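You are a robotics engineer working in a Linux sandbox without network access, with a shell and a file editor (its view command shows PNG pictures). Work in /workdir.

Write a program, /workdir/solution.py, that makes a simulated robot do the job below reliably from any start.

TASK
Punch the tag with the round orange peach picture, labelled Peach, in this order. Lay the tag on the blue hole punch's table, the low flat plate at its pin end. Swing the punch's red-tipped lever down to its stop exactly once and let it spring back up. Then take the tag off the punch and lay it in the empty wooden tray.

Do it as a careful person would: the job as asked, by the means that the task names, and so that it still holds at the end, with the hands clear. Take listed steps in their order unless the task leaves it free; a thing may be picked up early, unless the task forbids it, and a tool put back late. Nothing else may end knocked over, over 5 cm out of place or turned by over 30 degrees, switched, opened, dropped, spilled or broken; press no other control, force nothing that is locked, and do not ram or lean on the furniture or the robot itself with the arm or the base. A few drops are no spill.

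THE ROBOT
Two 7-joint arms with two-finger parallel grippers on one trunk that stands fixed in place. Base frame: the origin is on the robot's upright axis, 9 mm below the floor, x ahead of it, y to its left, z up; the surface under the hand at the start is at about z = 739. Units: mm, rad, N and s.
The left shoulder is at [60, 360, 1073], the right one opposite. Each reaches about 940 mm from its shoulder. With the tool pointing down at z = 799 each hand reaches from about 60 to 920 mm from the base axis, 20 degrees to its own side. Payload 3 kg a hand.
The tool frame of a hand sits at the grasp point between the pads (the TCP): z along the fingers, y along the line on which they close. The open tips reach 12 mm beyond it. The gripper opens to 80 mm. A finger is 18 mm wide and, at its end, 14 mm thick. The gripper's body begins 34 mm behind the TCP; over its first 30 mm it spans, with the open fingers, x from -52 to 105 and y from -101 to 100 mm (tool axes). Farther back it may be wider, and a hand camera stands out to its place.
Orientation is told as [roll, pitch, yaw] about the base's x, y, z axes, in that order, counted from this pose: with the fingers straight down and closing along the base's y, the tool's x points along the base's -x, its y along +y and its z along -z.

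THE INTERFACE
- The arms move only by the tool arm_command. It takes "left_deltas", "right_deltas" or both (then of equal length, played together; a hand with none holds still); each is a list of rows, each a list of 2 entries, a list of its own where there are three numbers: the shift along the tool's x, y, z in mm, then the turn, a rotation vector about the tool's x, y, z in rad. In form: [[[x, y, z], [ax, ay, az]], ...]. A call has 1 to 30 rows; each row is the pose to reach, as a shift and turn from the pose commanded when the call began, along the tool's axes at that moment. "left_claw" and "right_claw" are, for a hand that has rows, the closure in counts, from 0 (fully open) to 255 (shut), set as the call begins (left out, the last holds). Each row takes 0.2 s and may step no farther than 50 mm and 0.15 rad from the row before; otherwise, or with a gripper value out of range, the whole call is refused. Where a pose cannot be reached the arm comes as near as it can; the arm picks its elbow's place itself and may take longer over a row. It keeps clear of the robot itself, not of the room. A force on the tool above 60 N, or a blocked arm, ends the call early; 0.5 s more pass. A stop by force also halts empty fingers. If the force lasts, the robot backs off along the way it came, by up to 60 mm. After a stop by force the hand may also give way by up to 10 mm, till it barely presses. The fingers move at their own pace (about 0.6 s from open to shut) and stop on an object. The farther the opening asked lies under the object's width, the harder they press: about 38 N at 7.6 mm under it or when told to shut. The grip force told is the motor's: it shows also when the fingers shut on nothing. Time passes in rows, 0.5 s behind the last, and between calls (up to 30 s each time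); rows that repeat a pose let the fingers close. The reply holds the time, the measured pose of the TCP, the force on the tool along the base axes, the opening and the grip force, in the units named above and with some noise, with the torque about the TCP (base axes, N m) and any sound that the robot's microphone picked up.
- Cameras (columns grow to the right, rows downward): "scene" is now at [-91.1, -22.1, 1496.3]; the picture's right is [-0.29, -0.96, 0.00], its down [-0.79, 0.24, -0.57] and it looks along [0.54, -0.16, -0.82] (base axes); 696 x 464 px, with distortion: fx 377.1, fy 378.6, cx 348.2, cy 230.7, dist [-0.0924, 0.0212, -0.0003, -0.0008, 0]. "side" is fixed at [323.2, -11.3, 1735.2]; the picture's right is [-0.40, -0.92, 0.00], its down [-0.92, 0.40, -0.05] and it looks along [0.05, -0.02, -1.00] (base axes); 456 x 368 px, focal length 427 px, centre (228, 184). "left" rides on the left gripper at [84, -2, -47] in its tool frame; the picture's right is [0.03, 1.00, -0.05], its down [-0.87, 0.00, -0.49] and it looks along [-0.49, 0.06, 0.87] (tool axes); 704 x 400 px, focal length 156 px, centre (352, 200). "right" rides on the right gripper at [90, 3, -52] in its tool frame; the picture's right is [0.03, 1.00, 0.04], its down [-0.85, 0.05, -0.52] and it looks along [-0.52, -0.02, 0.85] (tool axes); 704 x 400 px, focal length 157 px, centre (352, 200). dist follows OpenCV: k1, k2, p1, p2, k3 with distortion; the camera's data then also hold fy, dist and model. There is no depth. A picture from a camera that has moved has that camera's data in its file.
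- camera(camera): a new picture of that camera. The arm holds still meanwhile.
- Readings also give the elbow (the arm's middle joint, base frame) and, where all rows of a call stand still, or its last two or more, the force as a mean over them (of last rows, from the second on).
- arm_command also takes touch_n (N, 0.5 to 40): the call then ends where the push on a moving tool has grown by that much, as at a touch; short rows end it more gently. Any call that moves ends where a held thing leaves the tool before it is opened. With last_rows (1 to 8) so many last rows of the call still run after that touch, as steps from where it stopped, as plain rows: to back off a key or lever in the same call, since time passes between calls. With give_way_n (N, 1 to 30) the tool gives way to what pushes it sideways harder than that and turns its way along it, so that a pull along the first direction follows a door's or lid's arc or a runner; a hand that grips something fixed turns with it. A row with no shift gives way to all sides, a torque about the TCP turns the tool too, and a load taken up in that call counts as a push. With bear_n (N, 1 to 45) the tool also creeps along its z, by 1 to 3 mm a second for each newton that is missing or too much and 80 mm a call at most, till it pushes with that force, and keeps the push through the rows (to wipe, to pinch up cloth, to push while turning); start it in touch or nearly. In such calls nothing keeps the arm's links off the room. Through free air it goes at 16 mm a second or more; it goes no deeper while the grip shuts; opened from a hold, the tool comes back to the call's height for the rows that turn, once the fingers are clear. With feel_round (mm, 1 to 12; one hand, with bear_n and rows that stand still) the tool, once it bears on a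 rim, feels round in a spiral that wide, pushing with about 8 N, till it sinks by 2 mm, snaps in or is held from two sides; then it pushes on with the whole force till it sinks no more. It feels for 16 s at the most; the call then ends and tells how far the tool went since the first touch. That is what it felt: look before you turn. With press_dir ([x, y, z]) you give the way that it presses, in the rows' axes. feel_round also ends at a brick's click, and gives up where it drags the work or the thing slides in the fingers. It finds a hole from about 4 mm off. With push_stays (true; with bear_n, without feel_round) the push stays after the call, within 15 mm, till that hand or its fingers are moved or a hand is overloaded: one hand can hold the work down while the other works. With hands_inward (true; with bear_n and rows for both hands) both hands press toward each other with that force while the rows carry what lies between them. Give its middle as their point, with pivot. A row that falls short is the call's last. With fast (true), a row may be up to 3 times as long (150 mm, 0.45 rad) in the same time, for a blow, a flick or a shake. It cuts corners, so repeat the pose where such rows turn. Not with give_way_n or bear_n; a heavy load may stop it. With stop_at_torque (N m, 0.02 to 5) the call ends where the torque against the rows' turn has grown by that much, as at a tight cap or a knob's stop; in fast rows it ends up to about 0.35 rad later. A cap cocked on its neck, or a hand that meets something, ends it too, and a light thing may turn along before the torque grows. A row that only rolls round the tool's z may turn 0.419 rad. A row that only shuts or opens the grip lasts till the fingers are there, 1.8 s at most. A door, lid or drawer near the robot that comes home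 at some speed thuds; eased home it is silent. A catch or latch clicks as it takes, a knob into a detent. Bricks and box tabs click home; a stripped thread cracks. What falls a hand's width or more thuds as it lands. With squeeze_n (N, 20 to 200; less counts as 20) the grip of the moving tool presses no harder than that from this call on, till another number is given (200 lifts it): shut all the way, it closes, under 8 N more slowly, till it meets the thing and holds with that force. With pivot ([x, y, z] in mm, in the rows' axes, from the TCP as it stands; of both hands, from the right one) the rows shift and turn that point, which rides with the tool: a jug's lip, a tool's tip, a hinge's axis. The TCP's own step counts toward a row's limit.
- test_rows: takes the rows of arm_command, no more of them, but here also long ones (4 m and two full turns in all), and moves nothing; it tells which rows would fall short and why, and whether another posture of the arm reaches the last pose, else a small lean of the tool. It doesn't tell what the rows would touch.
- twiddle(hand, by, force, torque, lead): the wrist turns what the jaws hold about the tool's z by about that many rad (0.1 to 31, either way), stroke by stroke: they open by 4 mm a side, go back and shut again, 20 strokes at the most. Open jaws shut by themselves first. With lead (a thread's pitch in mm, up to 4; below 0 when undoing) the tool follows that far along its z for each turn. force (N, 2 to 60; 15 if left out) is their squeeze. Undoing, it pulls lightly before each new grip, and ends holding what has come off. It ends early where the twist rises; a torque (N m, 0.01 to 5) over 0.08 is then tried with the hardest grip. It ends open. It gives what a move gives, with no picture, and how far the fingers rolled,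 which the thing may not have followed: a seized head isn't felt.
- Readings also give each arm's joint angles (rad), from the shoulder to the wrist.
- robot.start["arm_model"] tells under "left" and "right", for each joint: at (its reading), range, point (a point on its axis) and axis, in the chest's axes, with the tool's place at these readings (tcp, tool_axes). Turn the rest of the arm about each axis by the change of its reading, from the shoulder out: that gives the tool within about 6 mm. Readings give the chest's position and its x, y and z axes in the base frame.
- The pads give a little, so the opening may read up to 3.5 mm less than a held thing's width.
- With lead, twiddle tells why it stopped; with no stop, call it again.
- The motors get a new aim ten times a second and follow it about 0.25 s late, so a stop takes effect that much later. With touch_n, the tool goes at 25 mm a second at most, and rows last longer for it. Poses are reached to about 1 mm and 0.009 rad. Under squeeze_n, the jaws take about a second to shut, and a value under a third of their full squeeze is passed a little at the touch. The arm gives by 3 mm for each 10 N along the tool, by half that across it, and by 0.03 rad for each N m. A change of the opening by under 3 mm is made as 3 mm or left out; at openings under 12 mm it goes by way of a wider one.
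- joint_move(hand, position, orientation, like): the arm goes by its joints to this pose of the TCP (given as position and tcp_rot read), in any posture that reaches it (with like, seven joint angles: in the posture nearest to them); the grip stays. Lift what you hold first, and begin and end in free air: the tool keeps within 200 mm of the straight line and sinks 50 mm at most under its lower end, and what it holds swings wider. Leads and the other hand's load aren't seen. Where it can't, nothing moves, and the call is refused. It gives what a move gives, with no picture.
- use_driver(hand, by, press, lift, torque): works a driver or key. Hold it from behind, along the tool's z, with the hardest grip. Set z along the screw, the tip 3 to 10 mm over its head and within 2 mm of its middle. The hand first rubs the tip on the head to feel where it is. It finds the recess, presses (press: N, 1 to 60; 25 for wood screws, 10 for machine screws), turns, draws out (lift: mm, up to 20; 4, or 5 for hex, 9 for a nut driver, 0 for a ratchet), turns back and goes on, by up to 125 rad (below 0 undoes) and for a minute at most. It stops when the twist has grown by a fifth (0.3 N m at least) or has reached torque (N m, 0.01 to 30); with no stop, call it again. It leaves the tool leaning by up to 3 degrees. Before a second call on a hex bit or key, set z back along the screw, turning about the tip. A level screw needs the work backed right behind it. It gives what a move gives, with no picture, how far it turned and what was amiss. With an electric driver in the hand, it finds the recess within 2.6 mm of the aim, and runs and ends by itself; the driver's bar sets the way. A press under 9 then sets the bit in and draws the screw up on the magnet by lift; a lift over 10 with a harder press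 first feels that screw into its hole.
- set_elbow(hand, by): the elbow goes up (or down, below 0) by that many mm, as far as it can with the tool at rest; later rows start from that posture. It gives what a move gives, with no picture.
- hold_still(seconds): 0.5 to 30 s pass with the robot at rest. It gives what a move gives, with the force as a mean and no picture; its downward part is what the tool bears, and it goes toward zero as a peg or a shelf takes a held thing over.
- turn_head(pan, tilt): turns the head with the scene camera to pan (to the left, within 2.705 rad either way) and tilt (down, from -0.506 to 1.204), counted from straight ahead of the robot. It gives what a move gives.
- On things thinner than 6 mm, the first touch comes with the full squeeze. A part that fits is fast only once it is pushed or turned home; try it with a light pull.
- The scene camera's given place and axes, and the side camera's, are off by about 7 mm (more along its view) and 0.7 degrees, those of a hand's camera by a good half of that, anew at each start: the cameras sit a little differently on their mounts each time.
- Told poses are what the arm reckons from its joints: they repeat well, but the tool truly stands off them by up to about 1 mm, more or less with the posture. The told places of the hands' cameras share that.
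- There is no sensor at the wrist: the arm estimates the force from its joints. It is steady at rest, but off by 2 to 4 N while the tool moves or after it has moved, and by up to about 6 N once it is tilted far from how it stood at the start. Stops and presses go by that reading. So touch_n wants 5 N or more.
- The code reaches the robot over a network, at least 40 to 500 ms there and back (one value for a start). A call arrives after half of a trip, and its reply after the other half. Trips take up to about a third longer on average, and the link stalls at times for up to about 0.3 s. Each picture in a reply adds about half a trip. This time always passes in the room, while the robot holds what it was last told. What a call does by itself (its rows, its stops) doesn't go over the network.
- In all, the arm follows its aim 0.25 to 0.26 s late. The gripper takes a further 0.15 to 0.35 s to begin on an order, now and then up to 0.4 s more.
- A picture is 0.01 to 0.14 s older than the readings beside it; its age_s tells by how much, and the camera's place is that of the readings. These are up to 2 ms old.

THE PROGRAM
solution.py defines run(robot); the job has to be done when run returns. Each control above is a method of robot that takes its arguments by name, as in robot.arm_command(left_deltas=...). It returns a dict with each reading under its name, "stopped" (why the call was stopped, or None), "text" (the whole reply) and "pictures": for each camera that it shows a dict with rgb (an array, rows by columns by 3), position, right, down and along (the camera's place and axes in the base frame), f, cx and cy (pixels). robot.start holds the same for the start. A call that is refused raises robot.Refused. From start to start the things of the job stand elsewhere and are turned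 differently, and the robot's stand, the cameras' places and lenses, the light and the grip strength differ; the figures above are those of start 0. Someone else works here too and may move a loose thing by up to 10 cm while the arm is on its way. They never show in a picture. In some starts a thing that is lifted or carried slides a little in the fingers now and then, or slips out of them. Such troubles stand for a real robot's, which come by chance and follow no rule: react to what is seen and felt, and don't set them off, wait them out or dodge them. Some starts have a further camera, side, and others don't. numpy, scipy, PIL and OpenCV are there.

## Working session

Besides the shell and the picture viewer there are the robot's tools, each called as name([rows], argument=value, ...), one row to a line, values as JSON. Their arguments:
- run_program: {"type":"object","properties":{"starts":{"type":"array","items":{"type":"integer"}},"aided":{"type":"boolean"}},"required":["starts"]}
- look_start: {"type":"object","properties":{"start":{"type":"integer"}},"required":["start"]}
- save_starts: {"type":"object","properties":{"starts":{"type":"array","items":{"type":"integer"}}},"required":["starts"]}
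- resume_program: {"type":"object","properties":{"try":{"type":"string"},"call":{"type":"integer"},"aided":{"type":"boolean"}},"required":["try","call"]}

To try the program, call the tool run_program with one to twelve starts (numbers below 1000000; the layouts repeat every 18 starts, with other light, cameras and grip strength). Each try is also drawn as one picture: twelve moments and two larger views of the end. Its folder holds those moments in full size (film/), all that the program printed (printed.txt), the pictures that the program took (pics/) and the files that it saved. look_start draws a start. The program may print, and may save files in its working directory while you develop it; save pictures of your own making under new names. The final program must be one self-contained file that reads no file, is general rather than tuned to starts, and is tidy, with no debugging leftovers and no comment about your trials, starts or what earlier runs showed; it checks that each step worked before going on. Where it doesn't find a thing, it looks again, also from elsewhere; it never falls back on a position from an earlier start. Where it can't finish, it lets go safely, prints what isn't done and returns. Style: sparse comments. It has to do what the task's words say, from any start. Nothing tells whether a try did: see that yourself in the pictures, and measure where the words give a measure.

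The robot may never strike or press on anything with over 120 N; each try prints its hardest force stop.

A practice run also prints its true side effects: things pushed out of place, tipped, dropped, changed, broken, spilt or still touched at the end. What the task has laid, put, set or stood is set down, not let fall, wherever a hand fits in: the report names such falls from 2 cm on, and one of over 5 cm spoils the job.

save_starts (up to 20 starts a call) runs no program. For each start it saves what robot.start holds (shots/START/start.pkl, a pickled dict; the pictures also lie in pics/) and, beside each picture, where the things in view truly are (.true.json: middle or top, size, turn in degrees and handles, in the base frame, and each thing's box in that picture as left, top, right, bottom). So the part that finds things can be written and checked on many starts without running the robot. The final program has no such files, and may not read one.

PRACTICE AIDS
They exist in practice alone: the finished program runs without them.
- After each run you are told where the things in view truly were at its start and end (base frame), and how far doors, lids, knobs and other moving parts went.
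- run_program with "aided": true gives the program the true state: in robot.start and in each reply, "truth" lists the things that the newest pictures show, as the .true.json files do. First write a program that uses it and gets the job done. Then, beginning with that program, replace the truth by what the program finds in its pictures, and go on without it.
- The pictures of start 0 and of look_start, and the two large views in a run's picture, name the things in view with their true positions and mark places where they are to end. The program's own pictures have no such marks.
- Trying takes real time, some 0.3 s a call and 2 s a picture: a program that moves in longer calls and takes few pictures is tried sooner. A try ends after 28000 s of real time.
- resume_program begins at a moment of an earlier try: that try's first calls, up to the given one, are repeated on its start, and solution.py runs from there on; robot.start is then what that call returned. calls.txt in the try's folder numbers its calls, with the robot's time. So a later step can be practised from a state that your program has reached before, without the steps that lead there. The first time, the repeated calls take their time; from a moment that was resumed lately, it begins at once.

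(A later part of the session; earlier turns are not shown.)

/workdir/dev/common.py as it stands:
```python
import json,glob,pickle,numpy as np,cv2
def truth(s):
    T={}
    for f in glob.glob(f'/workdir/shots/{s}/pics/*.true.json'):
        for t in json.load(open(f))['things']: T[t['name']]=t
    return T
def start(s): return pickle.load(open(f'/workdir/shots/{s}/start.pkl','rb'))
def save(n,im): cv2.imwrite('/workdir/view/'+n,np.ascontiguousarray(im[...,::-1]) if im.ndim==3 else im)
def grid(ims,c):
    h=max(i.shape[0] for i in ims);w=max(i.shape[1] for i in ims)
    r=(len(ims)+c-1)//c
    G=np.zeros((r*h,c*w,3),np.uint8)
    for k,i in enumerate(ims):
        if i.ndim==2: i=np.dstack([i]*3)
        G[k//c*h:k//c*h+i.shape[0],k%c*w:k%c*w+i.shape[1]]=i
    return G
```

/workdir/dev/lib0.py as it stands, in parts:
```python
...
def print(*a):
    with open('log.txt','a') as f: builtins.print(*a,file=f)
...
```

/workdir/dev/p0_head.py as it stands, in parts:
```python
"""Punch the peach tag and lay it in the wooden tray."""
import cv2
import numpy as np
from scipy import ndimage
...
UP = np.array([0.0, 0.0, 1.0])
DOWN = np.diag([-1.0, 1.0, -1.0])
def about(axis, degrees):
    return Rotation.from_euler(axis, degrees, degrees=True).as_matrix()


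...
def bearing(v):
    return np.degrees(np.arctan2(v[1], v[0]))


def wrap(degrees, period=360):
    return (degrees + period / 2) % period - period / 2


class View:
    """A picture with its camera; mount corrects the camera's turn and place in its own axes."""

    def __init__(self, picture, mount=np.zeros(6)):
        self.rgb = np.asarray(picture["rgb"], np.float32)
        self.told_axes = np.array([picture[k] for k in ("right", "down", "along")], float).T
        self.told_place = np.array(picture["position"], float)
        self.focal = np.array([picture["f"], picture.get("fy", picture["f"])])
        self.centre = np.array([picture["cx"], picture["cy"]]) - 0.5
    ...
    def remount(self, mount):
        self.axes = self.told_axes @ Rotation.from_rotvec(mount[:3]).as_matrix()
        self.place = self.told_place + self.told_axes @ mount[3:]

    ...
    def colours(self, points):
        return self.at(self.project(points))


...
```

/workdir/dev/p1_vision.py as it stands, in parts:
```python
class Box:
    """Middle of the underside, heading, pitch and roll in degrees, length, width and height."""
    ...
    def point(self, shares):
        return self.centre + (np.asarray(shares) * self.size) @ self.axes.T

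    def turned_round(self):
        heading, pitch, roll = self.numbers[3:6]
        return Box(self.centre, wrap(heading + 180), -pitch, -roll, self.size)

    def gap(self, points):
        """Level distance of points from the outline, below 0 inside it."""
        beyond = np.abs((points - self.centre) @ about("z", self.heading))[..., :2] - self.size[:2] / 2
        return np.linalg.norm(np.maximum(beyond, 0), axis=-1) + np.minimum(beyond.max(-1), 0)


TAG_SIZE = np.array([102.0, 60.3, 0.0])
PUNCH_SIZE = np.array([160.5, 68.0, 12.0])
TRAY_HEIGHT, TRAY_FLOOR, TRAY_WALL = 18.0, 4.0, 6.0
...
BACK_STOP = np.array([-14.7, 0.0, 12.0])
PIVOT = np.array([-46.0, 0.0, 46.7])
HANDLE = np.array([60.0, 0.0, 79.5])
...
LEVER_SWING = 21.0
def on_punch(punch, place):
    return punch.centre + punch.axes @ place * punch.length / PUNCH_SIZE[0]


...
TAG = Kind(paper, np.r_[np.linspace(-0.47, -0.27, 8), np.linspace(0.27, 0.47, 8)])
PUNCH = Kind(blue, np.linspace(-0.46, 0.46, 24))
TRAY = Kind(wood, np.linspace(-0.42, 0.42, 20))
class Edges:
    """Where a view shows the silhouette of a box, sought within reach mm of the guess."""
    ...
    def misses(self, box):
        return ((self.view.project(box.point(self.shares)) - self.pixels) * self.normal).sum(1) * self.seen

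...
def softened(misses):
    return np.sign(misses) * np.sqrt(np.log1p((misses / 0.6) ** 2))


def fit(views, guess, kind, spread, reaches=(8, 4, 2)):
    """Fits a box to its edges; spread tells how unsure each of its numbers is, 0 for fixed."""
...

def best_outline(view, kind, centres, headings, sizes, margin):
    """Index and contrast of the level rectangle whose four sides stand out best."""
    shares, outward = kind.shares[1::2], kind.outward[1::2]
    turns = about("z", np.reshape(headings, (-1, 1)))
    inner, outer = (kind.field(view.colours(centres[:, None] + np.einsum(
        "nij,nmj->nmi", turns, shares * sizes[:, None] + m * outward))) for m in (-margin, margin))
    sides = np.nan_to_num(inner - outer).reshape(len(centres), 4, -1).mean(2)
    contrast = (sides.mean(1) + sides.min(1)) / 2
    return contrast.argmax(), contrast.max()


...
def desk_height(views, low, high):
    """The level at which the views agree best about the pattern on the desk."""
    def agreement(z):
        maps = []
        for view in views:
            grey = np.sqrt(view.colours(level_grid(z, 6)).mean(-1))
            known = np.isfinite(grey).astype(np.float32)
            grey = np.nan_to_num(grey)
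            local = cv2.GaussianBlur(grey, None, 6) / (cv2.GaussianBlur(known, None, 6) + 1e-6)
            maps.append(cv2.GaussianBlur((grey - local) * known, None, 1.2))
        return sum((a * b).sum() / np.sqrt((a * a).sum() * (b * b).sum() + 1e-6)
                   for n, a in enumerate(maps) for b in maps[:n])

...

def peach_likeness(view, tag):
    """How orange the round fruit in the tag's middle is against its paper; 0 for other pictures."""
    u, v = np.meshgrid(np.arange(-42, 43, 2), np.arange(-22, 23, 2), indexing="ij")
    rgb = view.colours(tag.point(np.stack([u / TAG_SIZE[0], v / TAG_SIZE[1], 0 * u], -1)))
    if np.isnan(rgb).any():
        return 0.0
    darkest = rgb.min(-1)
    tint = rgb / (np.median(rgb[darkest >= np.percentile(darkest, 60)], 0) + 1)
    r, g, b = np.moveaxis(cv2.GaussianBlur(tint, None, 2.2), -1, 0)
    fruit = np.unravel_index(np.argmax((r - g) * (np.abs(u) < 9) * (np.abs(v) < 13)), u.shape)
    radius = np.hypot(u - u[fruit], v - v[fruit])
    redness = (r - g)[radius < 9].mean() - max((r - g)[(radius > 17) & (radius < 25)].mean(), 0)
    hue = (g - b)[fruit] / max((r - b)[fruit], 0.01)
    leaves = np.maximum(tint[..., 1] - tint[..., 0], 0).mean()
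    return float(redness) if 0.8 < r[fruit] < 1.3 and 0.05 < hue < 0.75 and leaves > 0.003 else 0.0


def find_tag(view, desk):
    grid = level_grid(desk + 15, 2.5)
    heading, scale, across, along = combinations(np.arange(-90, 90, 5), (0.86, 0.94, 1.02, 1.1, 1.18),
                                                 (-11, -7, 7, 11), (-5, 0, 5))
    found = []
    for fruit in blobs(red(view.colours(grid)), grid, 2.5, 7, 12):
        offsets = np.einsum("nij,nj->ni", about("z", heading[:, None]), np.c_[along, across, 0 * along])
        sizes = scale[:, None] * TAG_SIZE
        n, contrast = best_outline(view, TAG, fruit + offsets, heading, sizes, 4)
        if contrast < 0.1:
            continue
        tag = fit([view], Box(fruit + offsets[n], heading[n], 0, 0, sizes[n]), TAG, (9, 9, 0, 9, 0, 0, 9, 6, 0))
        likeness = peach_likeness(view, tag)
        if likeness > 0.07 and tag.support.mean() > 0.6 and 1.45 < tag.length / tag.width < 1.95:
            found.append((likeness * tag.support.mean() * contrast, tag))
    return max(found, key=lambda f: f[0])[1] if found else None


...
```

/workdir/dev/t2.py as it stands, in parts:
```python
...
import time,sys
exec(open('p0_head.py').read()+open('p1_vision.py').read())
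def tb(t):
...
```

View /workdir/view/a.png

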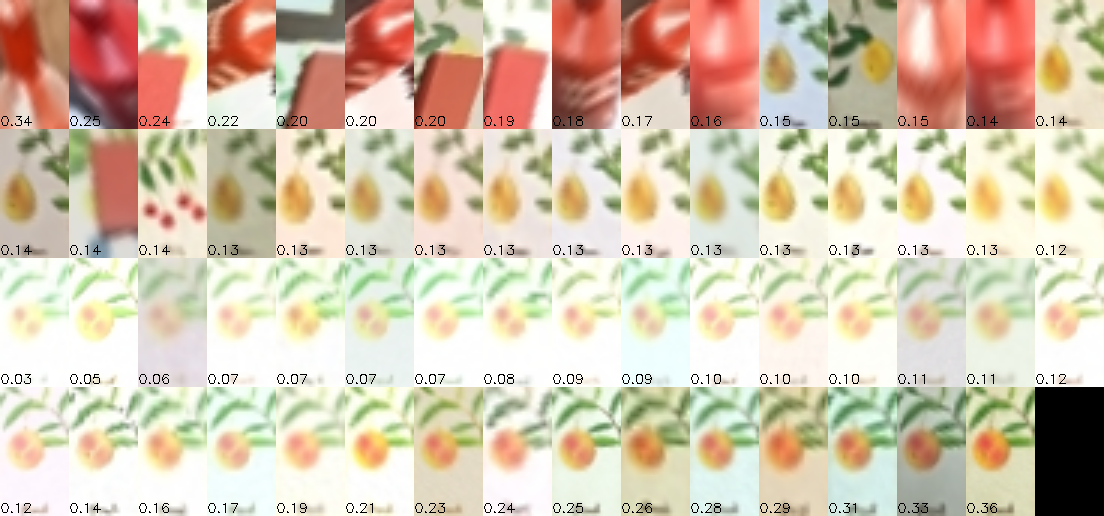

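```bash
cd /workdir/dev && cat > t4.py <<'E'
from common import *
o=pickle.load(open('/tmp/c1.pkl','rb'))+pickle.load(open('/tmp/c2.pkl','rb'))
def tint(rgb):
    d=rgb.min(-1);return rgb/(np.median(rgb[d>=np.percentile(d,60)],0)+1)
G=[c for c in o if c['d']<50];F=[c for c in o if c['d']>=50]
M=np.mean([tint(c['rgb']) for c in G],0)
m=cv2.resize(M,(9,17),interpolation=cv2.INTER_AREA)
rg=m[...,0]-m[...,1];ink=1-m[...,2]
S=np.where(rg>.1,'O',np.where((rg<-.03)&(ink>.17),'v','.'))
for r in S.T: print(''.join(r))
T=np.stack([(S=='O')*1.-(S=='v')*.35,(S=='O')*1.+(S=='v')*.55],-1)
def score(rgb):
    t=cv2.resize(tint(rgb),(9,17),interpolation=cv2.INTER_AREA)
    best=[]
    for x in (t,t[::-1,::-1]):
        best.append([np.corrcoef((x[...,0]-x[...,1]).ravel(),T[...,0].ravel())[0,1],np.corrcoef(-x[...,2].ravel(),T[...,1].ravel())[0,1]])
    return max(best,key=sum)
g=np.array([score(c['rgb']) for c in G]);f=np.array([score(c['rgb']) for c in F])
print(np.percentile(g,[0,2,10,50],axis=0),np.nanpercentile(f,[90,99,100],axis=0),np.sort(g.mean(1))[:6],np.sort(f.mean(1))[-6:])
E
python3 t4.py
```

```text
.........vvv..vv.
.........vvvvvv..
.........vvv.....
.......OO..v..vv.
......OOOOO...vv.
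......OOOOO..vvv.
......OOOOO..vv.v
........OOO.vv..v
............v..vv
[[0.6956512  0.70879079]
 [0.76811273 0.77618302]
 [0.86530155 0.79283237]
 [0.90564049 0.81854762]] [[0.69645137 0.49267319]
 [0.73078917 0.53185607]
 [0.7559234  0.5409557 ]] [0.73218105 0.74632638 0.77004592 0.77026717 0.77723113 0.7891722 ] [0.62244429 0.62582323 0.62872767 0.63017599 0.63145153 0.6457359 ]
```

```bash
cd /workdir/dev && python3 - <<'E'
s=open('p1_vision.py').read()
a=s.index('def peach_likeness');b=s.index('def find_tag')
s=s[:a]+'''def peach_likeness(view, tag):
    """How well the tag's print agrees with the sketch, in redness and in ink, up to 1."""
    u, v = np.meshgrid(np.linspace(-0.41, 0.41, 43), np.linspace(-0.365, 0.365, 23))
    rgb = view.colours(tag.point(np.stack([u, v, 0 * u], -1)))
    if np.isnan(rgb).any():
        return 0.0
    darkest = rgb.min(-1)
    white = np.median(rgb[darkest >= np.percentile(darkest, 60)], 0) + 1
    r, g, b = cv2.resize(rgb / white, (17, 9), interpolation=cv2.INTER_AREA).reshape(-1, 3).T
    fruit, leaf = (np.array([c == mark for c in "".join(PEACH_SKETCH)], float) for mark in "Ov")
    return max(min(correlation((r - g)[::way], fruit - 0.35 * leaf), correlation(-b[::way], fruit + 0.55 * leaf))
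               for way in (1, -1))


'''+s[b:]
s=s.replace('''        if likeness > 0.07 and tag.support.mean() > 0.6 and 1.45 < tag.length / tag.width < 1.95:
            found.append((likeness * tag.support.mean() * contrast, tag))''','''        if likeness > 0.6 and tag.support.mean() > 0.5 and 1.4 < tag.length / tag.width < 2:
            found.append((likeness, tag))''')
s=s.replace('''TAG_SIZE = np''','''# The round orange fruit (O) and the green leaves (v) as printed on the tag.
PEACH_SKETCH = (".........vvv..vv.",
                ".........vvvvvv..",
                ".........vvv.....",
                ".......OO..v..vv.",
                "......OOOOO...vv.",
                "......OOOOO..vvv.",
                "......OOOOO..vv.v",
                "........OOO.vv..v",
                "............v..vv")
TAG_SIZE = np''',1)
s=s.replace('''        return sum((a * b).sum() / np.sqrt((a * a).sum() * (b * b).sum() + 1e-6)
                   for n, a in enumerate(maps) for b in maps[:n])''','''        return sum(correlation(a, b) for n, a in enumerate(maps) for b in maps[:n])''')
s=s.replace('''def best_outline''','''def calibrate(sightings):
    """The hand camera's mount and the tag that together explain sightings from several sides."""
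    spread = np.array([0.01, 0.01, 0.01, 6, 6, 6, 30, 30, 30, 9, 9, 9, 9, 6, 0, 1])
    guess = np.r_[np.zeros(6), sightings[0].numbers, 0]
    edges, change = [s.edges[0] for s in sightings], np.zeros(16)

    def apply(x):
        numbers = guess + x * spread
        for e in edges:
            e.view.remount(numbers[:6])
        return numbers[:6], Box(numbers[6:15]), numbers[15]

    def residuals(x, weight):
        _, trial, glow = apply(x)
        return np.hstack([softened((e.misses(trial) + glow * e.seen) * weight) / weight for e in edges] + [x])

    for weight in (0.1, 0.4, 1):
        change = least_squares(residuals, change, args=(weight,), max_nfev=40).x
        mount, tag, _ = apply(change)
        edges = [Edges(e.view, tag, TAG, 2.5) for e in edges]
    return mount, tag, min(e.support(tag, 1.8).mean() for e in edges)


def best_outline''')
open('p1_vision.py','w').write(s)
s=open('p0_head.py').read()
s=s.replace('''class View''','''def correlation(a, b):
    a, b = a - a.mean(), b - b.mean()
    return float((a * b).sum() / np.sqrt((a * a).sum() * (b * b).sum() + 1e-9))


class View''')
open('p0_head.py','w').write(s)
E
cat > p2_arm.py <<'E'


class Setback(Exception):
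    """A move didn't go as meant; the step may be tried again."""


class GiveUp(Exception):
    """The job can't be finished."""


def leaning(heading, lean):
    """Fingers one above the other, leaning toward the heading, with the camera on their right."""
    return about("ZYZ", [heading, -lean, 90]) @ DOWN


def line(start, end, step):
    turn = Rotation.from_matrix(end[1] @ start[1].T).as_rotvec()
    count = int(np.ceil(max(np.linalg.norm(end[0] - start[0]) / step, np.linalg.norm(turn) / 0.13, 1)))
    return [(start[0] + (end[0] - start[0]) * s, Rotation.from_rotvec(turn * s).as_matrix() @ start[1])
            for s in np.arange(1, count + 1) / count]


class Arm:
    """A pose is a pair of the TCP's place and the tool's axes."""

    def __init__(self, robot, side):
        self.robot, self.side = robot, side
        self.read(robot.start)
        self.aim = self.pose

    def read(self, reply):
        axes = Rotation.from_euler("xyz", reply[self.side + "_tcp_rot"]).as_matrix() @ DOWN
        self.pose = np.array(reply[self.side + "_position"], float), axes
        self.force = np.array(reply[self.side + "_wrist_force"], float)
        self.opening = reply[self.side + "_grip_width"]

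    def rows(self, poses):
        place, axes = self.aim
        return {self.side + "_deltas": [[((p - place) @ axes).tolist(),
                                         Rotation.from_matrix(axes.T @ a).as_rotvec().tolist()] for p, a in poses]}

    def reaches(self, poses):
        return "fall short" not in self.robot.test_rows(**self.rows(poses))["text"]

    def follow(self, poses, opening=None, may_stop=False, **options):
        """Returns whether the move was stopped."""
        if opening is not None:
            options[self.side + "_claw"] = int(round(255 * (1 - opening / 80)))
        for first in range(0, len(poses), 30):
            part = poses[first:first + 30]
            reply = self.robot.arm_command(**self.rows(part), **options)
            self.read(reply)
            self.aim = self.pose if reply["stopped"] else part[-1]
            if reply["stopped"] and not may_stop:
                raise Setback(reply["stopped"])
            if reply["stopped"]:
                return True
        return False

    def move(self, *poses, step=35, **options):
        legs = zip((self.aim,) + poses, poses)
        return self.follow([pose for start, end in legs for pose in line(start, end, step)], **options)

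    def shift(self, by, **options):
        return self.move((self.aim[0] + by, self.aim[1]), **options)

    def grip(self, opening):
        self.follow([self.aim] * 5, opening, may_stop=True)

    def settle(self):
        """Comes to rest in free air and takes the measured pose as the commanded one."""
        self.follow([self.aim], may_stop=True)
        self.aim = self.pose

    def holds(self):
        return 0.35 < self.opening < 5


class Lane:
    """Poses of the leaning hand by its lower fingertip: how far along a heading, and how high."""

    def __init__(self, origin, floor, heading):
        self.origin, self.heading = np.r_[origin[:2], floor], heading
        self.ahead = about("z", heading)[:, 0]

    def pose(self, along, height, lean, opening=0):
        axes = leaning(self.heading, lean)
        return self.origin + along * self.ahead + height * UP - axes @ (0, opening / 2, FINGERTIP), axes


FINGERTIP, FINGER_THICKNESS = 12.0, 14.0
HAND_BODY = np.array([(x, y, -38) for x in (-52, 0, 55, 110) for y in (-100, -50, 0, 50, 100)
                      if x < 100 or abs(y) < 60], float)


def resting_tip_height(lean):
    """Height of the lower pad's tip when the finger's back rests on the desk."""
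    return FINGER_THICKNESS * np.sin(np.radians(lean)) + 1


def lowest_tip_height(lean):
    """Height of the shut fingertips at which the hand's body just clears the desk."""
    return 100 * np.sin(np.radians(lean)) - 54.5 * np.cos(np.radians(lean)) + 2.5


def bowed(length, lean, share):
    """Run and rise of a held card whose end rests on a top: straight at share 0, end flat at 1."""
    slope = np.radians(90 - lean) * (1 - share * (1 - np.linspace(0, 1, 40) ** 2))
    return length * np.cos(slope).mean(), length * np.sin(slope).mean()
E
cat > p3_job.py <<'E'


SLIDES = (12, 12, 0, 9, 0, 0, 0, 0, 0)
LIES_ANY_WAY = (12, 12, 12, 9, 9, 6, 0, 0, 0)


def apart(a, b):
    return np.linalg.norm((a.centre - b.centre)[:2]) + abs(wrap(a.heading - b.heading, 180))


def note(*a):
    pass


class Job:
    def __init__(self, robot):
        self.robot = robot
        self.arm = Arm(robot, "right")
        self.mount = np.zeros(6)
        self.desk = self.tag = self.punch = self.tray = None
        self.free_length = 0.0

    def view(self, camera="right"):
        picture = self.robot.camera(camera=camera)["pictures"][camera]
        return View(picture, self.mount * (camera == "right"))

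    def clear_of_punch(self, pose):
        reach = FINGERTIP + self.free_length * self.arm.holds()
        half = self.arm.opening / 2 + FINGER_THICKNESS
        front = [(0, -half, FINGERTIP), (0, half, FINGERTIP)] + [(x, 0, reach) for x in (-32, 0, 32)]
        points = pose[0] + np.r_[HAND_BODY, front] @ pose[1].T
        along = (points - self.punch.centre) @ self.punch.axes[:, 0]
        top = self.desk + np.interp(along, (-75, -68, 95), (18, 75, 125))
        return not np.any((self.punch.gap(points) < 25) & (points[:, 2] < top))

    def travel(self, pose, **options):
        """Goes up, across and down, high enough to pass the punch."""
        level = max(self.arm.aim[0][2], pose[0][2])
        for level in level + np.arange(0, 200, 15):
            ends = [(np.r_[place[:2], level], axes) for place, axes in (self.arm.aim, pose)]
            if self.punch is None or all(map(self.clear_of_punch, line(*ends, 15))):
                break
        if not self.arm.reaches(ends + [pose]):
            raise Setback("out of reach")
        self.arm.move(*ends, pose, **options)
        self.arm.settle()

    def look(self, target, heading, lean, distance):
        axes = leaning(heading, lean)
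        self.travel((target - axes @ (25, 0, distance), axes))
        return self.view()

    def overviews(self):
        yield self.view("scene")
        for x, y in ((430, 100), (430, -150), (400, 300), (580, 100)):
            yield self.look(np.array([x, y, self.desk]), -60, 0, 260)
            self.robot.turn_head(pan=float(np.arctan2(y, x)), tilt=0.95)
            yield self.view("scene")

    def search(self, finder, name, first=None):
        for view in itertools.chain([first] if first else [], self.overviews()):
            found = finder(view, self.desk)
            if found:
                return found
        raise GiveUp(f"the {name} was not found")

    def survey(self):
        spare = Arm(self.robot, "left")
        hands = min(spare.pose[0][2], self.arm.pose[0][2])
        views = [View(self.robot.start["pictures"][name]) for name in ("scene", "left", "right")]
        self.desk = desk_height(views, hands - 450, hands - 170)
        spare.move((np.array([380, 680, max(spare.pose[0][2], self.desk + 360)]), DOWN))
        self.arm.move((np.array([430, -80, self.arm.pose[0][2]]), DOWN), opening=0)
        self.punch = self.search(find_punch, "punch", self.view())
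        self.measure_camera()
        self.measure_punch((12, 12, 15, 9, 0, 0, 12, 5, 0))
        self.desk = self.punch.centre[2]
        note("survey", self)

    def measure_camera(self):
        for _ in range(3):
            tag = self.search(find_tag, "peach tag")
            sightings = []
            for turn, lean, distance in ((-80, 0, 170), (75, 0, 130), (0, -20, 150), (0, 25, 200), (0, 45, 120)):
                view = self.look(tag.centre, self.punch.heading + turn, lean, distance)
                seen = find_tag(view, self.desk)
                if seen:
                    tag = fit([view], seen.facing(tag.heading), TAG, np.zeros(9), (2,))
                    sightings.append(tag)
            if len(sightings) >= 4:
                mount, tag, support = calibrate(sightings)
                note("calib", len(sightings), mount, support)
                if support > 0.75:
                    self.mount, self.tag = mount, tag.facing(self.punch.heading)
                    return
        raise GiveUp("the peach tag could not be measured")

    def measure_punch(self, spread):
        for _ in range(3):
            above = self.look(self.punch.centre, self.punch.heading, 0, 200)
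            self.punch = guess = self.search(find_punch, "punch", above)
            front = self.look(guess.centre, guess.heading, 35, 200)
            punch = fit([above, front], guess, PUNCH, spread, (12, 6, 3, 2))
            note("punch", punch.support)
            if punch.support.mean() > 0.5:
                self.punch = punch
                return
        raise GiveUp("the punch could not be measured")

    def touch_desk(self, lane, along, lean, opening):
        """Lowers the finger onto the desk and takes the desk's height from that."""
        resting = resting_tip_height(lean)
        self.arm.move(lane.pose(along, resting + 7, lean, opening), step=10)
        self.arm.settle()
        for _ in range(3):
            touched = self.arm.move(lane.pose(along, resting - 6, lean, opening), step=1, touch_n=6, may_stop=True)
            excess = self.arm.pose[0][2] - lane.pose(along, resting, lean, opening)[0][2]
            note("touch", touched, excess, self.arm.force)
            if touched and abs(excess) < 4:
                self.desk = lane.origin[2] + excess
                return
        raise Setback("the desk wasn't felt where it should be")

    def reach_under(self, lean, opening):
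        """Brings the lower finger to the desk before the tag's raised end; returns the lane from that end."""
        lane = Lane(self.tag.point((-0.5, 0, 0)), self.desk, self.tag.heading)
        self.travel(lane.pose(-14, 40, lean, opening), opening=opening)
        self.touch_desk(lane, -14, lean, opening)
        seen = fit([self.view()], self.tag, TAG, SLIDES, (6, 3, 2))
        note("last look", seen.support, seen.numbers - self.tag.numbers)
        if apart(seen, self.tag) > 8 or seen.support[0] < 0.5:
            raise Setback("the tag has moved")
        self.tag = seen
        note("under", self)
        return Lane(seen.point((-0.5, 0, 0)), self.desk, seen.heading)

    def scoop(self):
        lean, opening = 45, 66
        lane = self.reach_under(lean, opening)
        tip = resting_tip_height(lean) + 0.5
        self.arm.move(lane.pose(self.tag.point((-0.5, 0, 0))[2] - self.desk - tip + 1, tip, lean, opening), step=4)
        self.arm.grip(0)
        self.free_length = self.tag.length - 9
        self.arm.shift(68 * UP, step=10)
        self.arm.shift(-70 * lane.ahead, step=20)

    def draw_out(self):
        lean, opening = 35, 28
        lane = self.reach_under(lean, opening)
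        tip = resting_tip_height(lean) + 0.3
        slack = max(self.seat_error(self.tag)[0], 0)
        self.arm.move(lane.pose(slack + 3.5, tip, lean, opening), step=3)
        self.arm.move(lane.pose(slack + 6, tip + 8, 38, opening), lane.pose(slack + 10, 24, 44, opening), step=3)
        self.arm.grip(0)
        self.free_length = self.tag.length - 14
        self.arm.shift(-55 * lane.ahead, step=8)
        self.arm.shift(65 * UP - 30 * lane.ahead, step=15)

    def seat_error(self, tag):
        """How far the tag's end lies short of the back stop and beside the pin, and its skew."""
        short, aside, _ = (on_punch(self.punch, BACK_STOP) - tag.point((0.5, 0, 0))) @ self.punch.axes
        return short, aside, wrap(tag.heading - self.punch.heading)

    def insert(self):
        lean, scale = 45, self.punch.length / PUNCH_SIZE[0]
        plate, landing = BACK_STOP[2] * scale, -56 * scale
        lane = Lane(on_punch(self.punch, BACK_STOP), self.desk, self.punch.heading)

        def pose(end, share, above=0):
            run, rise = bowed(self.free_length, lean, share)
            return lane.pose(end - run, max(plate + rise + above, lowest_tip_height(lean)), lean)

        self.travel(pose(landing - 15, 0, 15), step=25)
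        seen = fit([self.view()], self.punch, PUNCH, SLIDES, (6, 3, 2))
        note("punch again", seen.support, seen.numbers - self.punch.numbers)
        self.arm.move(pose(landing, 0, 3), pose(landing, 0.5), pose(landing, 1), step=6)
        self.view()
        self.arm.move(pose(-3, 1), step=4)
        self.arm.grip(20)
        self.arm.grip(56)
        self.arm.shift(-20 * lane.ahead, step=5)
        self.arm.shift(30 * UP)
        seat = on_punch(self.punch, BACK_STOP) - self.tag.length / 2 * lane.ahead
        view = self.view()
        self.tag = fit([view], Box(seat, lane.heading, 0, 0, self.tag.size), TAG, SLIDES, (16, 8, 4, 2))
        note("seated", self, self.tag.support, self.seat_error(self.tag), peach_likeness(view, self.tag))

    def swing_lever(self):
        pivot = on_punch(self.punch, PIVOT)
        lever = (on_punch(self.punch, HANDLE) - pivot) @ self.punch.axes

        def pose(angle):
            return pivot + self.punch.axes @ about("y", angle) @ lever + FINGERTIP * UP, self.punch.axes @ DOWN

        def swung():
            rise = self.arm.pose[0][2] - FINGERTIP - pivot[2]
            return np.degrees(np.arctan2(lever[2], lever[0]) - np.arcsin(rise / np.linalg.norm(lever)))

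        self.travel((pose(0)[0] + 40 * UP, pose(0)[1]), opening=0)
        self.view()
        self.arm.move(pose(-4), step=10)
        for angle in np.arange(0, 40, 1.5):
            stopped = self.arm.move(pose(angle), pose(angle), step=3, may_stop=True)
            note("lever", angle, swung(), self.arm.force)
            if stopped or self.arm.force[2] > (20 if swung() > LEVER_SWING - 2.5 else 50):
                break
        self.arm.follow([pose(a) for a in np.linspace(angle, -8, 16)])
        self.arm.shift(30 * UP)

    def lay_down(self):
        lean = 45
        heading = wrap(self.tray.heading - 20, 180) + 20
        lane = Lane(self.tray.centre, self.desk, heading)

        def pose(share, above=0):
            run, rise = bowed(self.free_length, lean, share)
            return lane.pose(self.tag.length / 2 + 3 - run, max(TRAY_FLOOR + rise + above, lowest_tip_height(lean)), lean)

        for lean in range(45, 0, -5):
            if self.arm.reaches([pose(0, 25), pose(1)]):
                break
        note("lay", heading, lean)
        self.travel(pose(0, 25), step=25)
        seen = fit([self.view()], self.tray, TRAY, SLIDES, (6, 3, 2))
        note("tray again", seen.support, seen.numbers - self.tray.numbers)
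        self.arm.move(pose(0), pose(0.5), pose(1), step=6)
        self.arm.grip(20)
        self.arm.grip(32)
        self.arm.shift(-8 * lane.ahead, step=3)
        self.arm.shift(100 * UP, step=15)
        self.view()


def run(robot):
    job = Job(robot)
    job.survey()
    job.scoop()
    job.insert()
    job.swing_lever()
    job.tray = job.search(find_tray, "tray")
    job.tray = job.search(find_tray, "tray", job.look(job.tray.centre, -60, 0, 200))
    note("tray", job)
    job.draw_out()
    job.lay_down()
E
python3 - <<'E'
s=open('/workdir/dev/p0_head.py').read()
s=s.replace('import cv2\n','import itertools\n\nimport cv2\n')
open('/workdir/dev/p0_head.py','w').write(s)
s=open('/workdir/dev/p1_vision.py').read()
s=s.replace('''    def gap(self''','''    def facing(self, heading):
        return self if abs(wrap(self.heading - heading)) <= 90 else self.turned_round()

    def gap(self''')
open('/workdir/dev/p1_vision.py','w').write(s)
E
cat > harness.py <<'E'


# ---- dev harness ----
import builtins, traceback, pickle, sys
np.set_printoptions(suppress=True, linewidth=250, precision=2)
_S = {'T': {}, 'n': 0, 'notes': []}
def _log(*a):
    with open('log.txt', 'a') as f: builtins.print(*a, file=f)
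def _things(r):
    t = r.get('truth')
    if t is None: return {}
    return {x['name']: x for x in (t if isinstance(t, list) else t['things'])}
def _boxes():
    t = _S['T']; out = {}
    if 'peach tag' in t and 'own_corners' in t['peach tag']:
        c = np.array(t['peach tag']['own_corners']); d = (c[2]+c[3]-c[0]-c[1])/2
        out['tag'] = np.r_[c.mean(0), bearing(d), np.linalg.norm(d)]
    if 'tag punch' in t and "tag punch's table" in t:
        p = t["tag punch's table"]; k = t['tag punch']['size'][1]/161; h = p['yaw']+90
        out['punch'] = np.r_[t['tag punch']['centre'][:2], t['tag punch']['foot_top_z'][0], h, 160.5*k]
    if 'wooden tag tray' in t:
        r = t['wooden tag tray']; out['tray'] = np.r_[r['centre'][:2], r['foot_top_z'][0], r['yaw'], r['size'][0]]
    return out
def note(*a):
    out = []
    for x in a:
        if isinstance(x, Job):
            B = _boxes()
            for k, b in B.items():
                m = getattr(x, k)
                if m is not None:
                    e = m.numbers[[0, 1, 2, 3, 6]] - b; e[3] = wrap(e[3], 180); out.append(f'{k} err {e.round(1)}')
            if 'punch' in B: out.append('desk err %.1f' % (x.desk - B['punch'][2]))
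            _S['notes'].append((a[0], _S['n'], {k: (v.numbers if isinstance(v, Box) else v) for k, v in vars(x).items() if k not in ('robot', 'arm', 'spare')}))
            pickle.dump(_S['notes'], open('notes.pkl', 'wb'))
        elif isinstance(x, (float, np.floating)): out.append('%.2f' % x)
        elif isinstance(x, tuple): out.append(np.array(x))
        else: out.append(x)
    _log('#', _S['n'], *out)
class _Proxy:
    def __init__(s, robot):
        s._r = robot; s.start = robot.start; s.Refused = robot.Refused; _S['T'].update(_things(robot.start))
    def __getattr__(s, name):
        def call(**kw):
            r = getattr(s._r, name)(**kw); _S['n'] += 1
            t = _things(r); _S['T'].update(t)
            f = sys._getframe(1); who = []
            while f and len(who) < 6:
                if isinstance(f.f_locals.get('self'), Job): who.append(f.f_code.co_name)
                f = f.f_back
            who = '<'.join(who[:2])
            if name == 'test_rows':
                if 'fall short' in r['text']: _log('#', _S['n'], 'short', who, r['text'][:300].replace('\n', ' '))
            elif name == 'camera': _log('c', _S['n'], who, kw['camera'])
            elif 'right_position' in r:
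                p = np.array(r['right_position']); R = Rotation.from_euler('xyz', r['right_tcp_rot']).as_matrix() @ DOWN
                x = ''
                if 'own_corners' in t.get('peach tag', {}):
                    g = t['peach tag']; c = np.array(g['own_corners']); q = (c-p) @ R; z = _boxes().get('punch', [0]*3)[2]
                    x = 'depth %.1f x %.0f,%.0f y %.0f,%.0f z %.0f,%.0f,%.0f' % (12-q[:2, 2].mean(), q[:2, 0].mean(), q[2:, 0].mean(), q[:2, 1].mean(), q[2:, 1].mean(), c[:2, 2].mean()-z, g['centre'][2]-z, c[2:, 2].mean()-z)
                if t.get('tag punch lever', {}).get('now', 0) > 0.4: x += ' lever %.0f' % t['tag punch lever']['now']
                _log('#' if r['stopped'] and 'touch' not in who else 'm', _S['n'], who, p.round(0), 'w', r['right_grip_width'], 'F', np.round(r['right_wrist_force']), x, r['stopped'] or '', *[l for l in r['text'].split('\n') if 'sound' in l or 'heard' in l])
            return r
        return call
_run = run
def run(robot):
    try: _run(_Proxy(robot))
    except Exception: _log('#', traceback.format_exc()); builtins.print('CRASH')
E
cat > build.sh <<'E'
#!/bin/sh
cd /workdir/dev && cat p0_head.py p1_vision.py p2_arm.py p3_job.py $1 harness.py > ../solution.py && python3 -c "import ast;ast.parse(open('../solution.py').read())"
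E
chmod +x build.sh; ./build.sh; python3 - <<'E'
import sys;sys.path.insert(0,'/workdir')
from solution import *
print(leaning(0,45), Lane(np.zeros(3),0,0).pose(0,10.9,45,66)[0], lowest_tip_height(45))
E
```

```text
[[-0.   -0.71  0.71]
 [-1.    0.    0.  ]
 [-0.   -0.71 -0.71]] [14.85 -0.   42.72] 34.673358543987895
```

run_program(starts=[0,6], aided=true)

```text
start 0: the program ran to its end; ended at 8 s after 5 calls; force stops 0; side effects: none; picture: runs/010_start0/film.png
truly, at the start (base frame, mm): peach tag middle [574.0, 231.0, 760.0], its own corners [[524.0, 262.0, 760.0], [522.0, 202.0, 760.0], [624.0, 199.0, 760.0], [626.0, 259.0, 760.0]], 100% lying open; tag punch's table top [523.0, 70.0, 751.0], turned -96.0 degrees; tag punch lever middle [611.0, 60.0, 804.0], turned to -0.0 degrees (shut 0.0, open 21.0); wooden tag tray middle [462.0, -288.0, 748.0], turned -5.0 degrees; thread tension dial middle [673.0, -453.0, 971.0], turned to 90.0 degrees (shut 0.0, open 180.0); bobbin cover middle [655.0, -398.0, 815.0], slid to 0.0 (shut 0.0, open 35.0); presser foot middle [726.0, -405.0, 852.0], slid to 6.0 (shut 0.0, open 9.0); brown thread bobbin middle [673.0, -400.0, 806.0], turned -96.0 degrees; cream ribbon reel middle [574.0, 231.0, 749.0], turned -96.0 degrees; feed dog middle [711.0, -404.0, 814.0], slid to -0.0 (shut -1.0, open 3.0); accessory drawer middle [710.0, -339.0, 778.0], slid to 0.0 (shut 0.0, open 55.0); stitch width dial middle [657.0, -534.0, 941.0], turned to 96.0 degrees (shut 0.0, open 120.0); muslin strip middle [718.0, 185.0, 740.0], its own corners [[665.0, 222.0, 740.0], [657.0, 175.0, 739.0], [771.0, 149.0, 739.0], [780.0, 196.0, 740.0]], 100% lying open; tag punch middle [589.0, 63.0, 766.0], turned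 -96.0 degrees; journal page middle [750.0, 330.0, 739.0], its own corners [[681.0, 385.0, 739.0], [676.0, 283.0, 739.0], [820.0, 276.0, 739.0], [825.0, 378.0, 739.0]], 100% lying open; stitch length dial middle [642.0, -574.0, 941.0], turned to 60.0 degrees (shut 0.0, open 90.0)
truly, at the end (base frame, mm): peach tag middle [574.0, 231.0, 760.0], its own corners [[524.0, 262.0, 760.0], [522.0, 202.0, 760.0], [624.0, 199.0, 760.0], [626.0, 259.0, 760.0]], 100% lying open; tag punch's table top [523.0, 70.0, 751.0], turned -96.0 degrees; tag punch lever middle [611.0, 60.0, 804.0], turned to -0.0 degrees (shut 0.0, open 21.0); wooden tag tray middle [462.0, -288.0, 748.0], turned -5.0 degrees; tag punch middle [589.0, 63.0, 766.0], turned -96.0 degrees; plum tag middle [693.0, -87.0, 739.0], its own corners [[647.0, -49.0, 739.0], [638.0, -109.0, 739.0], [739.0, -124.0, 739.0], [748.0, -65.0, 739.0]], 100% lying open; lemon tag middle [697.0, -6.0, 739.0], its own corners [[646.0, 24.0, 739.0], [646.0, -36.0, 739.0], [748.0, -36.0, 739.0], [748.0, 25.0, 739.0]], 100% lying open; apple tag middle [709.0, 74.0, 739.0], its own corners [[662.0, 111.0, 740.0], [654.0, 51.0, 739.0], [756.0, 37.0, 739.0], [764.0, 97.0, 739.0]], 100% lying open; cream ribbon reel middle [574.0, 231.0, 749.0], turned -96.0 degrees; bobbin cover middle [655.0, -398.0, 815.0], slid to 0.0 (shut 0.0, open 35.0); thread tension dial middle [673.0, -453.0, 971.0], turned to 90.0 degrees (shut 0.0, open 180.0)
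truly, parts that move: tag punch lever turns from 0 (shut) to 21 (open) degrees: -0 at the start, -0 to -0 on the way, -0 at the end; thread tension dial turns from 0 (shut) to 180 (open) degrees: 90 at the start, 90 to 90 on the way, 90 at the end; bobbin cover slides from 0 (shut) to 35 (open) mm: 0 at the start, 0 to 0 on the way, 0 at the end; presser foot slides from 0 (shut) to 9 (open) mm: 6 at the start, 6 to 6 on the way, 6 at the end; feed dog slides from -1 (shut) to 3 (open) mm: -0 at the start, -0 to -0 on the way, -0 at the end; accessory drawer slides from 0 (shut) to 55 (open) mm: 0 at the start, 0 to 0 on the way, 0 at the end; stitch width dial turns from 0 (shut) to 120 (open) degrees: 96 at the start, 96 to 96 on the way, 96 at the end; stitch length dial turns from 0 (shut) to 90 (open) degrees: 60 at the start, 60 to 60 on the way, 60 at the end
CRASH

start 6: the program ran to its end; ended at 21 s after 13 calls; force stops 0; side effects: none; picture: runs/010_start6/film.png
truly, at the start (base frame, mm): peach tag middle [545.0, 247.0, 713.0], its own corners [[493.0, 271.0, 713.0], [499.0, 214.0, 713.0], [596.0, 223.0, 713.0], [591.0, 281.0, 713.0]], 100% lying open; tag punch's table top [516.0, 88.0, 705.0], turned -89.0 degrees; tag punch lever middle [601.0, 90.0, 755.0], turned to -0.0 degrees (shut 0.0, open 21.0); wooden tag tray middle [449.0, -151.0, 702.0], turned -104.0 degrees; thread tension dial middle [722.0, -390.0, 916.0], turned to 90.0 degrees (shut 0.0, open 180.0); needle bar middle [753.0, -339.0, 826.0], slid to 0.0 (shut -1.0, open 21.0); bobbin cover middle [698.0, -340.0, 767.0], slid to 0.0 (shut 0.0, open 34.0); cream ribbon reel middle [545.0, 247.0, 703.0], turned 92.0 degrees; brown thread bobbin middle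 [715.0, -340.0, 758.0], turned -88.0 degrees; presser foot middle [766.0, -338.0, 802.0], slid to 5.8 (shut 0.0, open 8.0); accessory drawer middle [743.0, -277.0, 731.0], slid to 0.0 (shut 0.0, open 52.0); journal page middle [700.0, 363.0, 694.0], its own corners [[628.0, 407.0, 694.0], [636.0, 309.0, 694.0], [773.0, 320.0, 694.0], [765.0, 418.0, 694.0]], 100% lying open; feed dog middle [752.0, -339.0, 766.0], slid to -0.0 (shut -1.0, open 3.0); muslin strip middle [688.0, 222.0, 694.0], its own corners [[633.0, 251.0, 694.0], [630.0, 204.0, 694.0], [742.0, 193.0, 694.0], [745.0, 240.0, 694.0]], 100% lying open; plum tag middle [696.0, -40.0, 694.0], its own corners [[648.0, -10.0, 694.0], [647.0, -67.0, 694.0], [744.0, -70.0, 694.0], [746.0, -12.0, 694.0]], 100% lying open; stitch width dial middle [717.0, -469.0, 887.0], turned to 96.0 degrees (shut 0.0, open 120.0)
truly, at the end (base frame, mm): peach tag middle [545.0, 247.0, 713.0], its own corners [[493.0, 271.0, 713.0], [499.0, 214.0, 713.0], [596.0, 223.0, 713.0], [591.0, 281.0, 713.0]], 100% lying open; tag punch's table top [516.0, 88.0, 705.0], turned -89.0 degrees; tag punch lever middle [601.0, 90.0, 755.0], turned to -0.0 degrees (shut 0.0, open 21.0); wooden tag tray middle [449.0, -151.0, 702.0], turned -104.0 degrees; cream ribbon reel middle [545.0, 247.0, 703.0], turned 92.0 degrees; punch pin middle [549.0, 89.0, 726.0], slid to -0.0 (shut 0.0, open 5.0); tag punch middle [580.0, 90.0, 719.0], turned -89.0 degrees; muslin strip middle [688.0, 222.0, 694.0], its own corners [[633.0, 251.0, 694.0], [630.0, 204.0, 694.0], [742.0, 193.0, 694.0], [745.0, 240.0, 694.0]], 100% lying open; journal page middle [700.0, 363.0, 694.0], its own corners [[628.0, 407.0, 694.0], [636.0, 309.0, 694.0], [773.0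, 320.0, 694.0], [765.0, 418.0, 694.0]], 100% lying open; apple tag middle [692.0, 115.0, 694.0], its own corners [[643.0, 144.0, 694.0], [643.0, 87.0, 694.0], [741.0, 86.0, 694.0], [741.0, 144.0, 694.0]], 100% lying open; lemon tag middle [690.0, 38.0, 694.0], its own corners [[638.0, 60.0, 694.0], [646.0, 2.0, 694.0], [743.0, 15.0, 694.0], [735.0, 73.0, 694.0]], 100% lying open; pear picture middle [814.0, 226.0, 694.0], its own corners [[769.0, 256.0, 694.0], [766.0, 201.0, 694.0], [860.0, 197.0, 694.0], [862.0, 252.0, 694.0]], 100% lying open; cherry picture middle [816.0, 152.0, 694.0], its own corners [[767.0, 174.0, 694.0], [773.0, 119.0, 694.0], [866.0, 129.0, 694.0], [859.0, 185.0, 694.0]], 100% lying open; plum tag middle [696.0, -40.0, 694.0], its own corners [[648.0, -10.0, 694.0], [647.0, -67.0, 694.0], [744.0, -70.0, 694.0], [746.0, -12.0, 694.0]], 100% lying open; beige backing card middle [816.0, 68.0, 694.0], its own corners [[760.0, 97.0, 694.0], [764.0, 32.0, 694.0], [871.0, 39.0, 694.0], [867.0, 104.0, 694.0]], 100% lying open; brown backing card middle [818.0, -16.0, 694.0], its own corners [[765.0, 18.0, 694.0], [763.0, -47.0, 694.0], [871.0, -50.0, 694.0], [872.0, 15.0, 694.0]], 100% lying open
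truly, parts that move: tag punch lever turns from 0 (shut) to 21 (open) degrees: -0 at the start, -0 to -0 on the way, -0 at the end; thread tension dial turns from 0 (shut) to 180 (open) degrees: 90 at the start, 90 to 90 on the way, 90 at the end; needle bar slides from -1 (shut) to 21 (open) mm: 0 at the start, 0 to 0 on the way, 0 at the end; bobbin cover slides from 0 (shut) to 34 (open) mm: 0 at the start, 0 to 0 on the way, 0 at the end; presser foot slides from 0 (shut) to 8 (open) mm: 5.8 at the start, 5.8 to 5.8 on the way, 5.8 at the end; accessory drawer slides from 0 (shut) to 52 (open) mm: 0 at the start, 0 to 0 on the way, 0 at the end; feed dog slides from -1 (shut) to 3 (open) mm: -0 at the start, -0 to -0 on the way, -0 at the end; stitch width dial turns from 0 (shut) to 120 (open) degrees: 96 at the start, 96 to 96 on the way, 96 at the end
CRASH
```

```bash
cd /workdir; cat runs/010_start*/log.txt | grep -v "^  "; cat dev/ik.py
```

```text
m 1 survey [ 560. -250. 1024.] w 80.0 F [1. 1. 1.] depth -251.8 x 37,-65 y 482,479 z 21,21,21 
m 2 survey [ 429.  -80. 1024.] w 0.0 F [ 1. -2.  1.] depth -251.1 x -93,-195 y 313,310 z 21,21,21 
c 3 view<survey right
c 4 view<overviews scene
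# 5 short travel<look right hand would fall short: row 2, 3 (row 2: the arm is stretched; short by 11.0 mm and 0.0 rad; another posture of the arm reaches the last pose)
# Traceback (most recent call last):
<run_path>.Setback: out of reach

m 1 survey [ 566. -184.  954.] w 80.1 F [-1. -0. -0.] depth -229.5 x 70,-27 y 426,436 z 713,713,713 
m 2 survey [430. -80. 954.] w 0.0 F [ 0. -1. -0.] depth -229.6 x -64,-162 y 323,333 z 19,19,19 
c 3 view<survey right
c 4 view<overviews scene
m 6 travel<look [564. 247. 880.] w 0.0 F [ 0. -0. -0.] depth -154.7 x 68,-29 y 11,-1 z 19,19,19 
m 7 travel<look [564. 247. 880.] w 0.0 F [ 0. -0. -1.] depth -154.2 x 68,-29 y 11,-1 z 19,19,19 
c 8 view<look right
m 10 travel<look [523. 252. 840.] w 0.0 F [ 0. -1.  1.] depth -115.0 x -24,69 y 16,-15 z 19,19,19 
m 11 travel<look [523. 252. 840.] w 0.0 F [ 0. -1.  1.] depth -114.8 x -24,69 y 16,-14 z 19,19,19 
c 12 view<look right
# 13 short travel<look right hand would fall short: row 2, 3 (row 2: the arm is stretched; short by 52.0 mm and 0.942 rad; no clear posture reaches the last pose from here)
# Traceback (most recent call last):
<run_path>.Setback: out of reach

from common import *
from lib0 import *
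def rodr(a,t):
    K=np.array([[0,-a[2],a[1]],[a[2],0,-a[0]],[-a[1],a[0],0]]);return np.eye(3)+np.sin(t)*K+(1-np.cos(t))*K@K
class Chain:
    def __init__(s,st,side):
        m=st['arm_model'][side]; c=np.array(st['chest position'])
        s.q0=np.array(m['at']); s.rng=np.array(m['range']); s.pt=np.array(m['point'])+c; s.ax=np.array(m['axis']); s.ax/=np.linalg.norm(s.ax,axis=1)[:,None]
        s.tcp=np.array(m['tcp'])+c; s.R=np.array(m['tool_axes']).T
    def fk(s,q):
        R=np.eye(3);t=np.zeros(3);P=[];A=[]
        for i in range(7):
            P.append(R@s.pt[i]+t);A.append(R@s.ax[i])
            R=R@rodr(s.ax[i],q[i]-s.q0[i]); t=P[-1]-R@s.pt[i]
        return R@s.tcp+t,R@s.R,np.array(P),np.array(A)
    def ik(s,p,R,q,n=60,m=0.08):
        q=q.copy()
        for _ in range(n):
            pp,RR,P,A=s.fk(q)
            e=np.r_[(p-pp)/300,Rot.from_matrix(R@RR.T).as_rotvec()]
            if np.linalg.norm(e)<1e-3: return q,True
            J=np.vstack([np.cross(A,pp-P).T/300,A.T])
            for k in range(2):
                d=J.T@np.linalg.solve(J@J.T+1e-3*np.eye(6),e)
                bad=((q<=s.rng[:,0]+m+1e-9)&(d<0))|((q>=s.rng[:,1]-m-1e-9)&(d>0))
                if not bad.any(): break
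                J[:,bad]=0
            q=np.clip(q+d*min(1,0.4/(abs(d).max()+1e-9)),s.rng[:,0]+m,s.rng[:,1]-m)
        return q,False
def tilt(head,th,sgn): return Rz(head)@Ry(-th)@Rz(90*sgn)@DOWN
if __name__=='__main__':
  for s in range(18):
    st=start(s);t=truth(s)
    c=np.array(t['peach tag']['own_corners']);near=(c[0]+c[1])/2;far=(c[2]+c[3])/2;h=np.degrees(np.arctan2(*(far-near)[1::-1]))
    top=np.array(t["tag punch's table"]['top']);hp=t["tag punch's table"]['yaw']+90
    tr=t['wooden tag tray'];ht=(tr['yaw']+90)%180-90;tc=np.array(tr['centre'])
    out=f'{s:2d} '
    for side,sg in(('left',-1),('right',1)):
        C=Chain(st,side);out+=' | '+side
        for nm,p,hh in(('near',near,h),('far',far,h+180*sg),('punch',top-Rz(hp)@[52,0,0],hp),('tray%d'%ht,tc-Rz(ht)@[50,0,0],ht),('trayB',tc+Rz(ht)@[50,0,0],ht+180*sg)):
            q=C.q0;best=-1
            for k in np.linspace(0,1,8): q,ok=C.ik(C.tcp+(p+[0,0,30]-C.tcp)*k,Rz((hh+90*sg)*k)@DOWN,q)
            for th in range(0,65,5):
                q,ok=C.ik(p+[0,0,30],tilt(hh,th,sg),q)
                if not ok: break
                best=th
            out+=f' {nm}:{best}'
    print(out)
```

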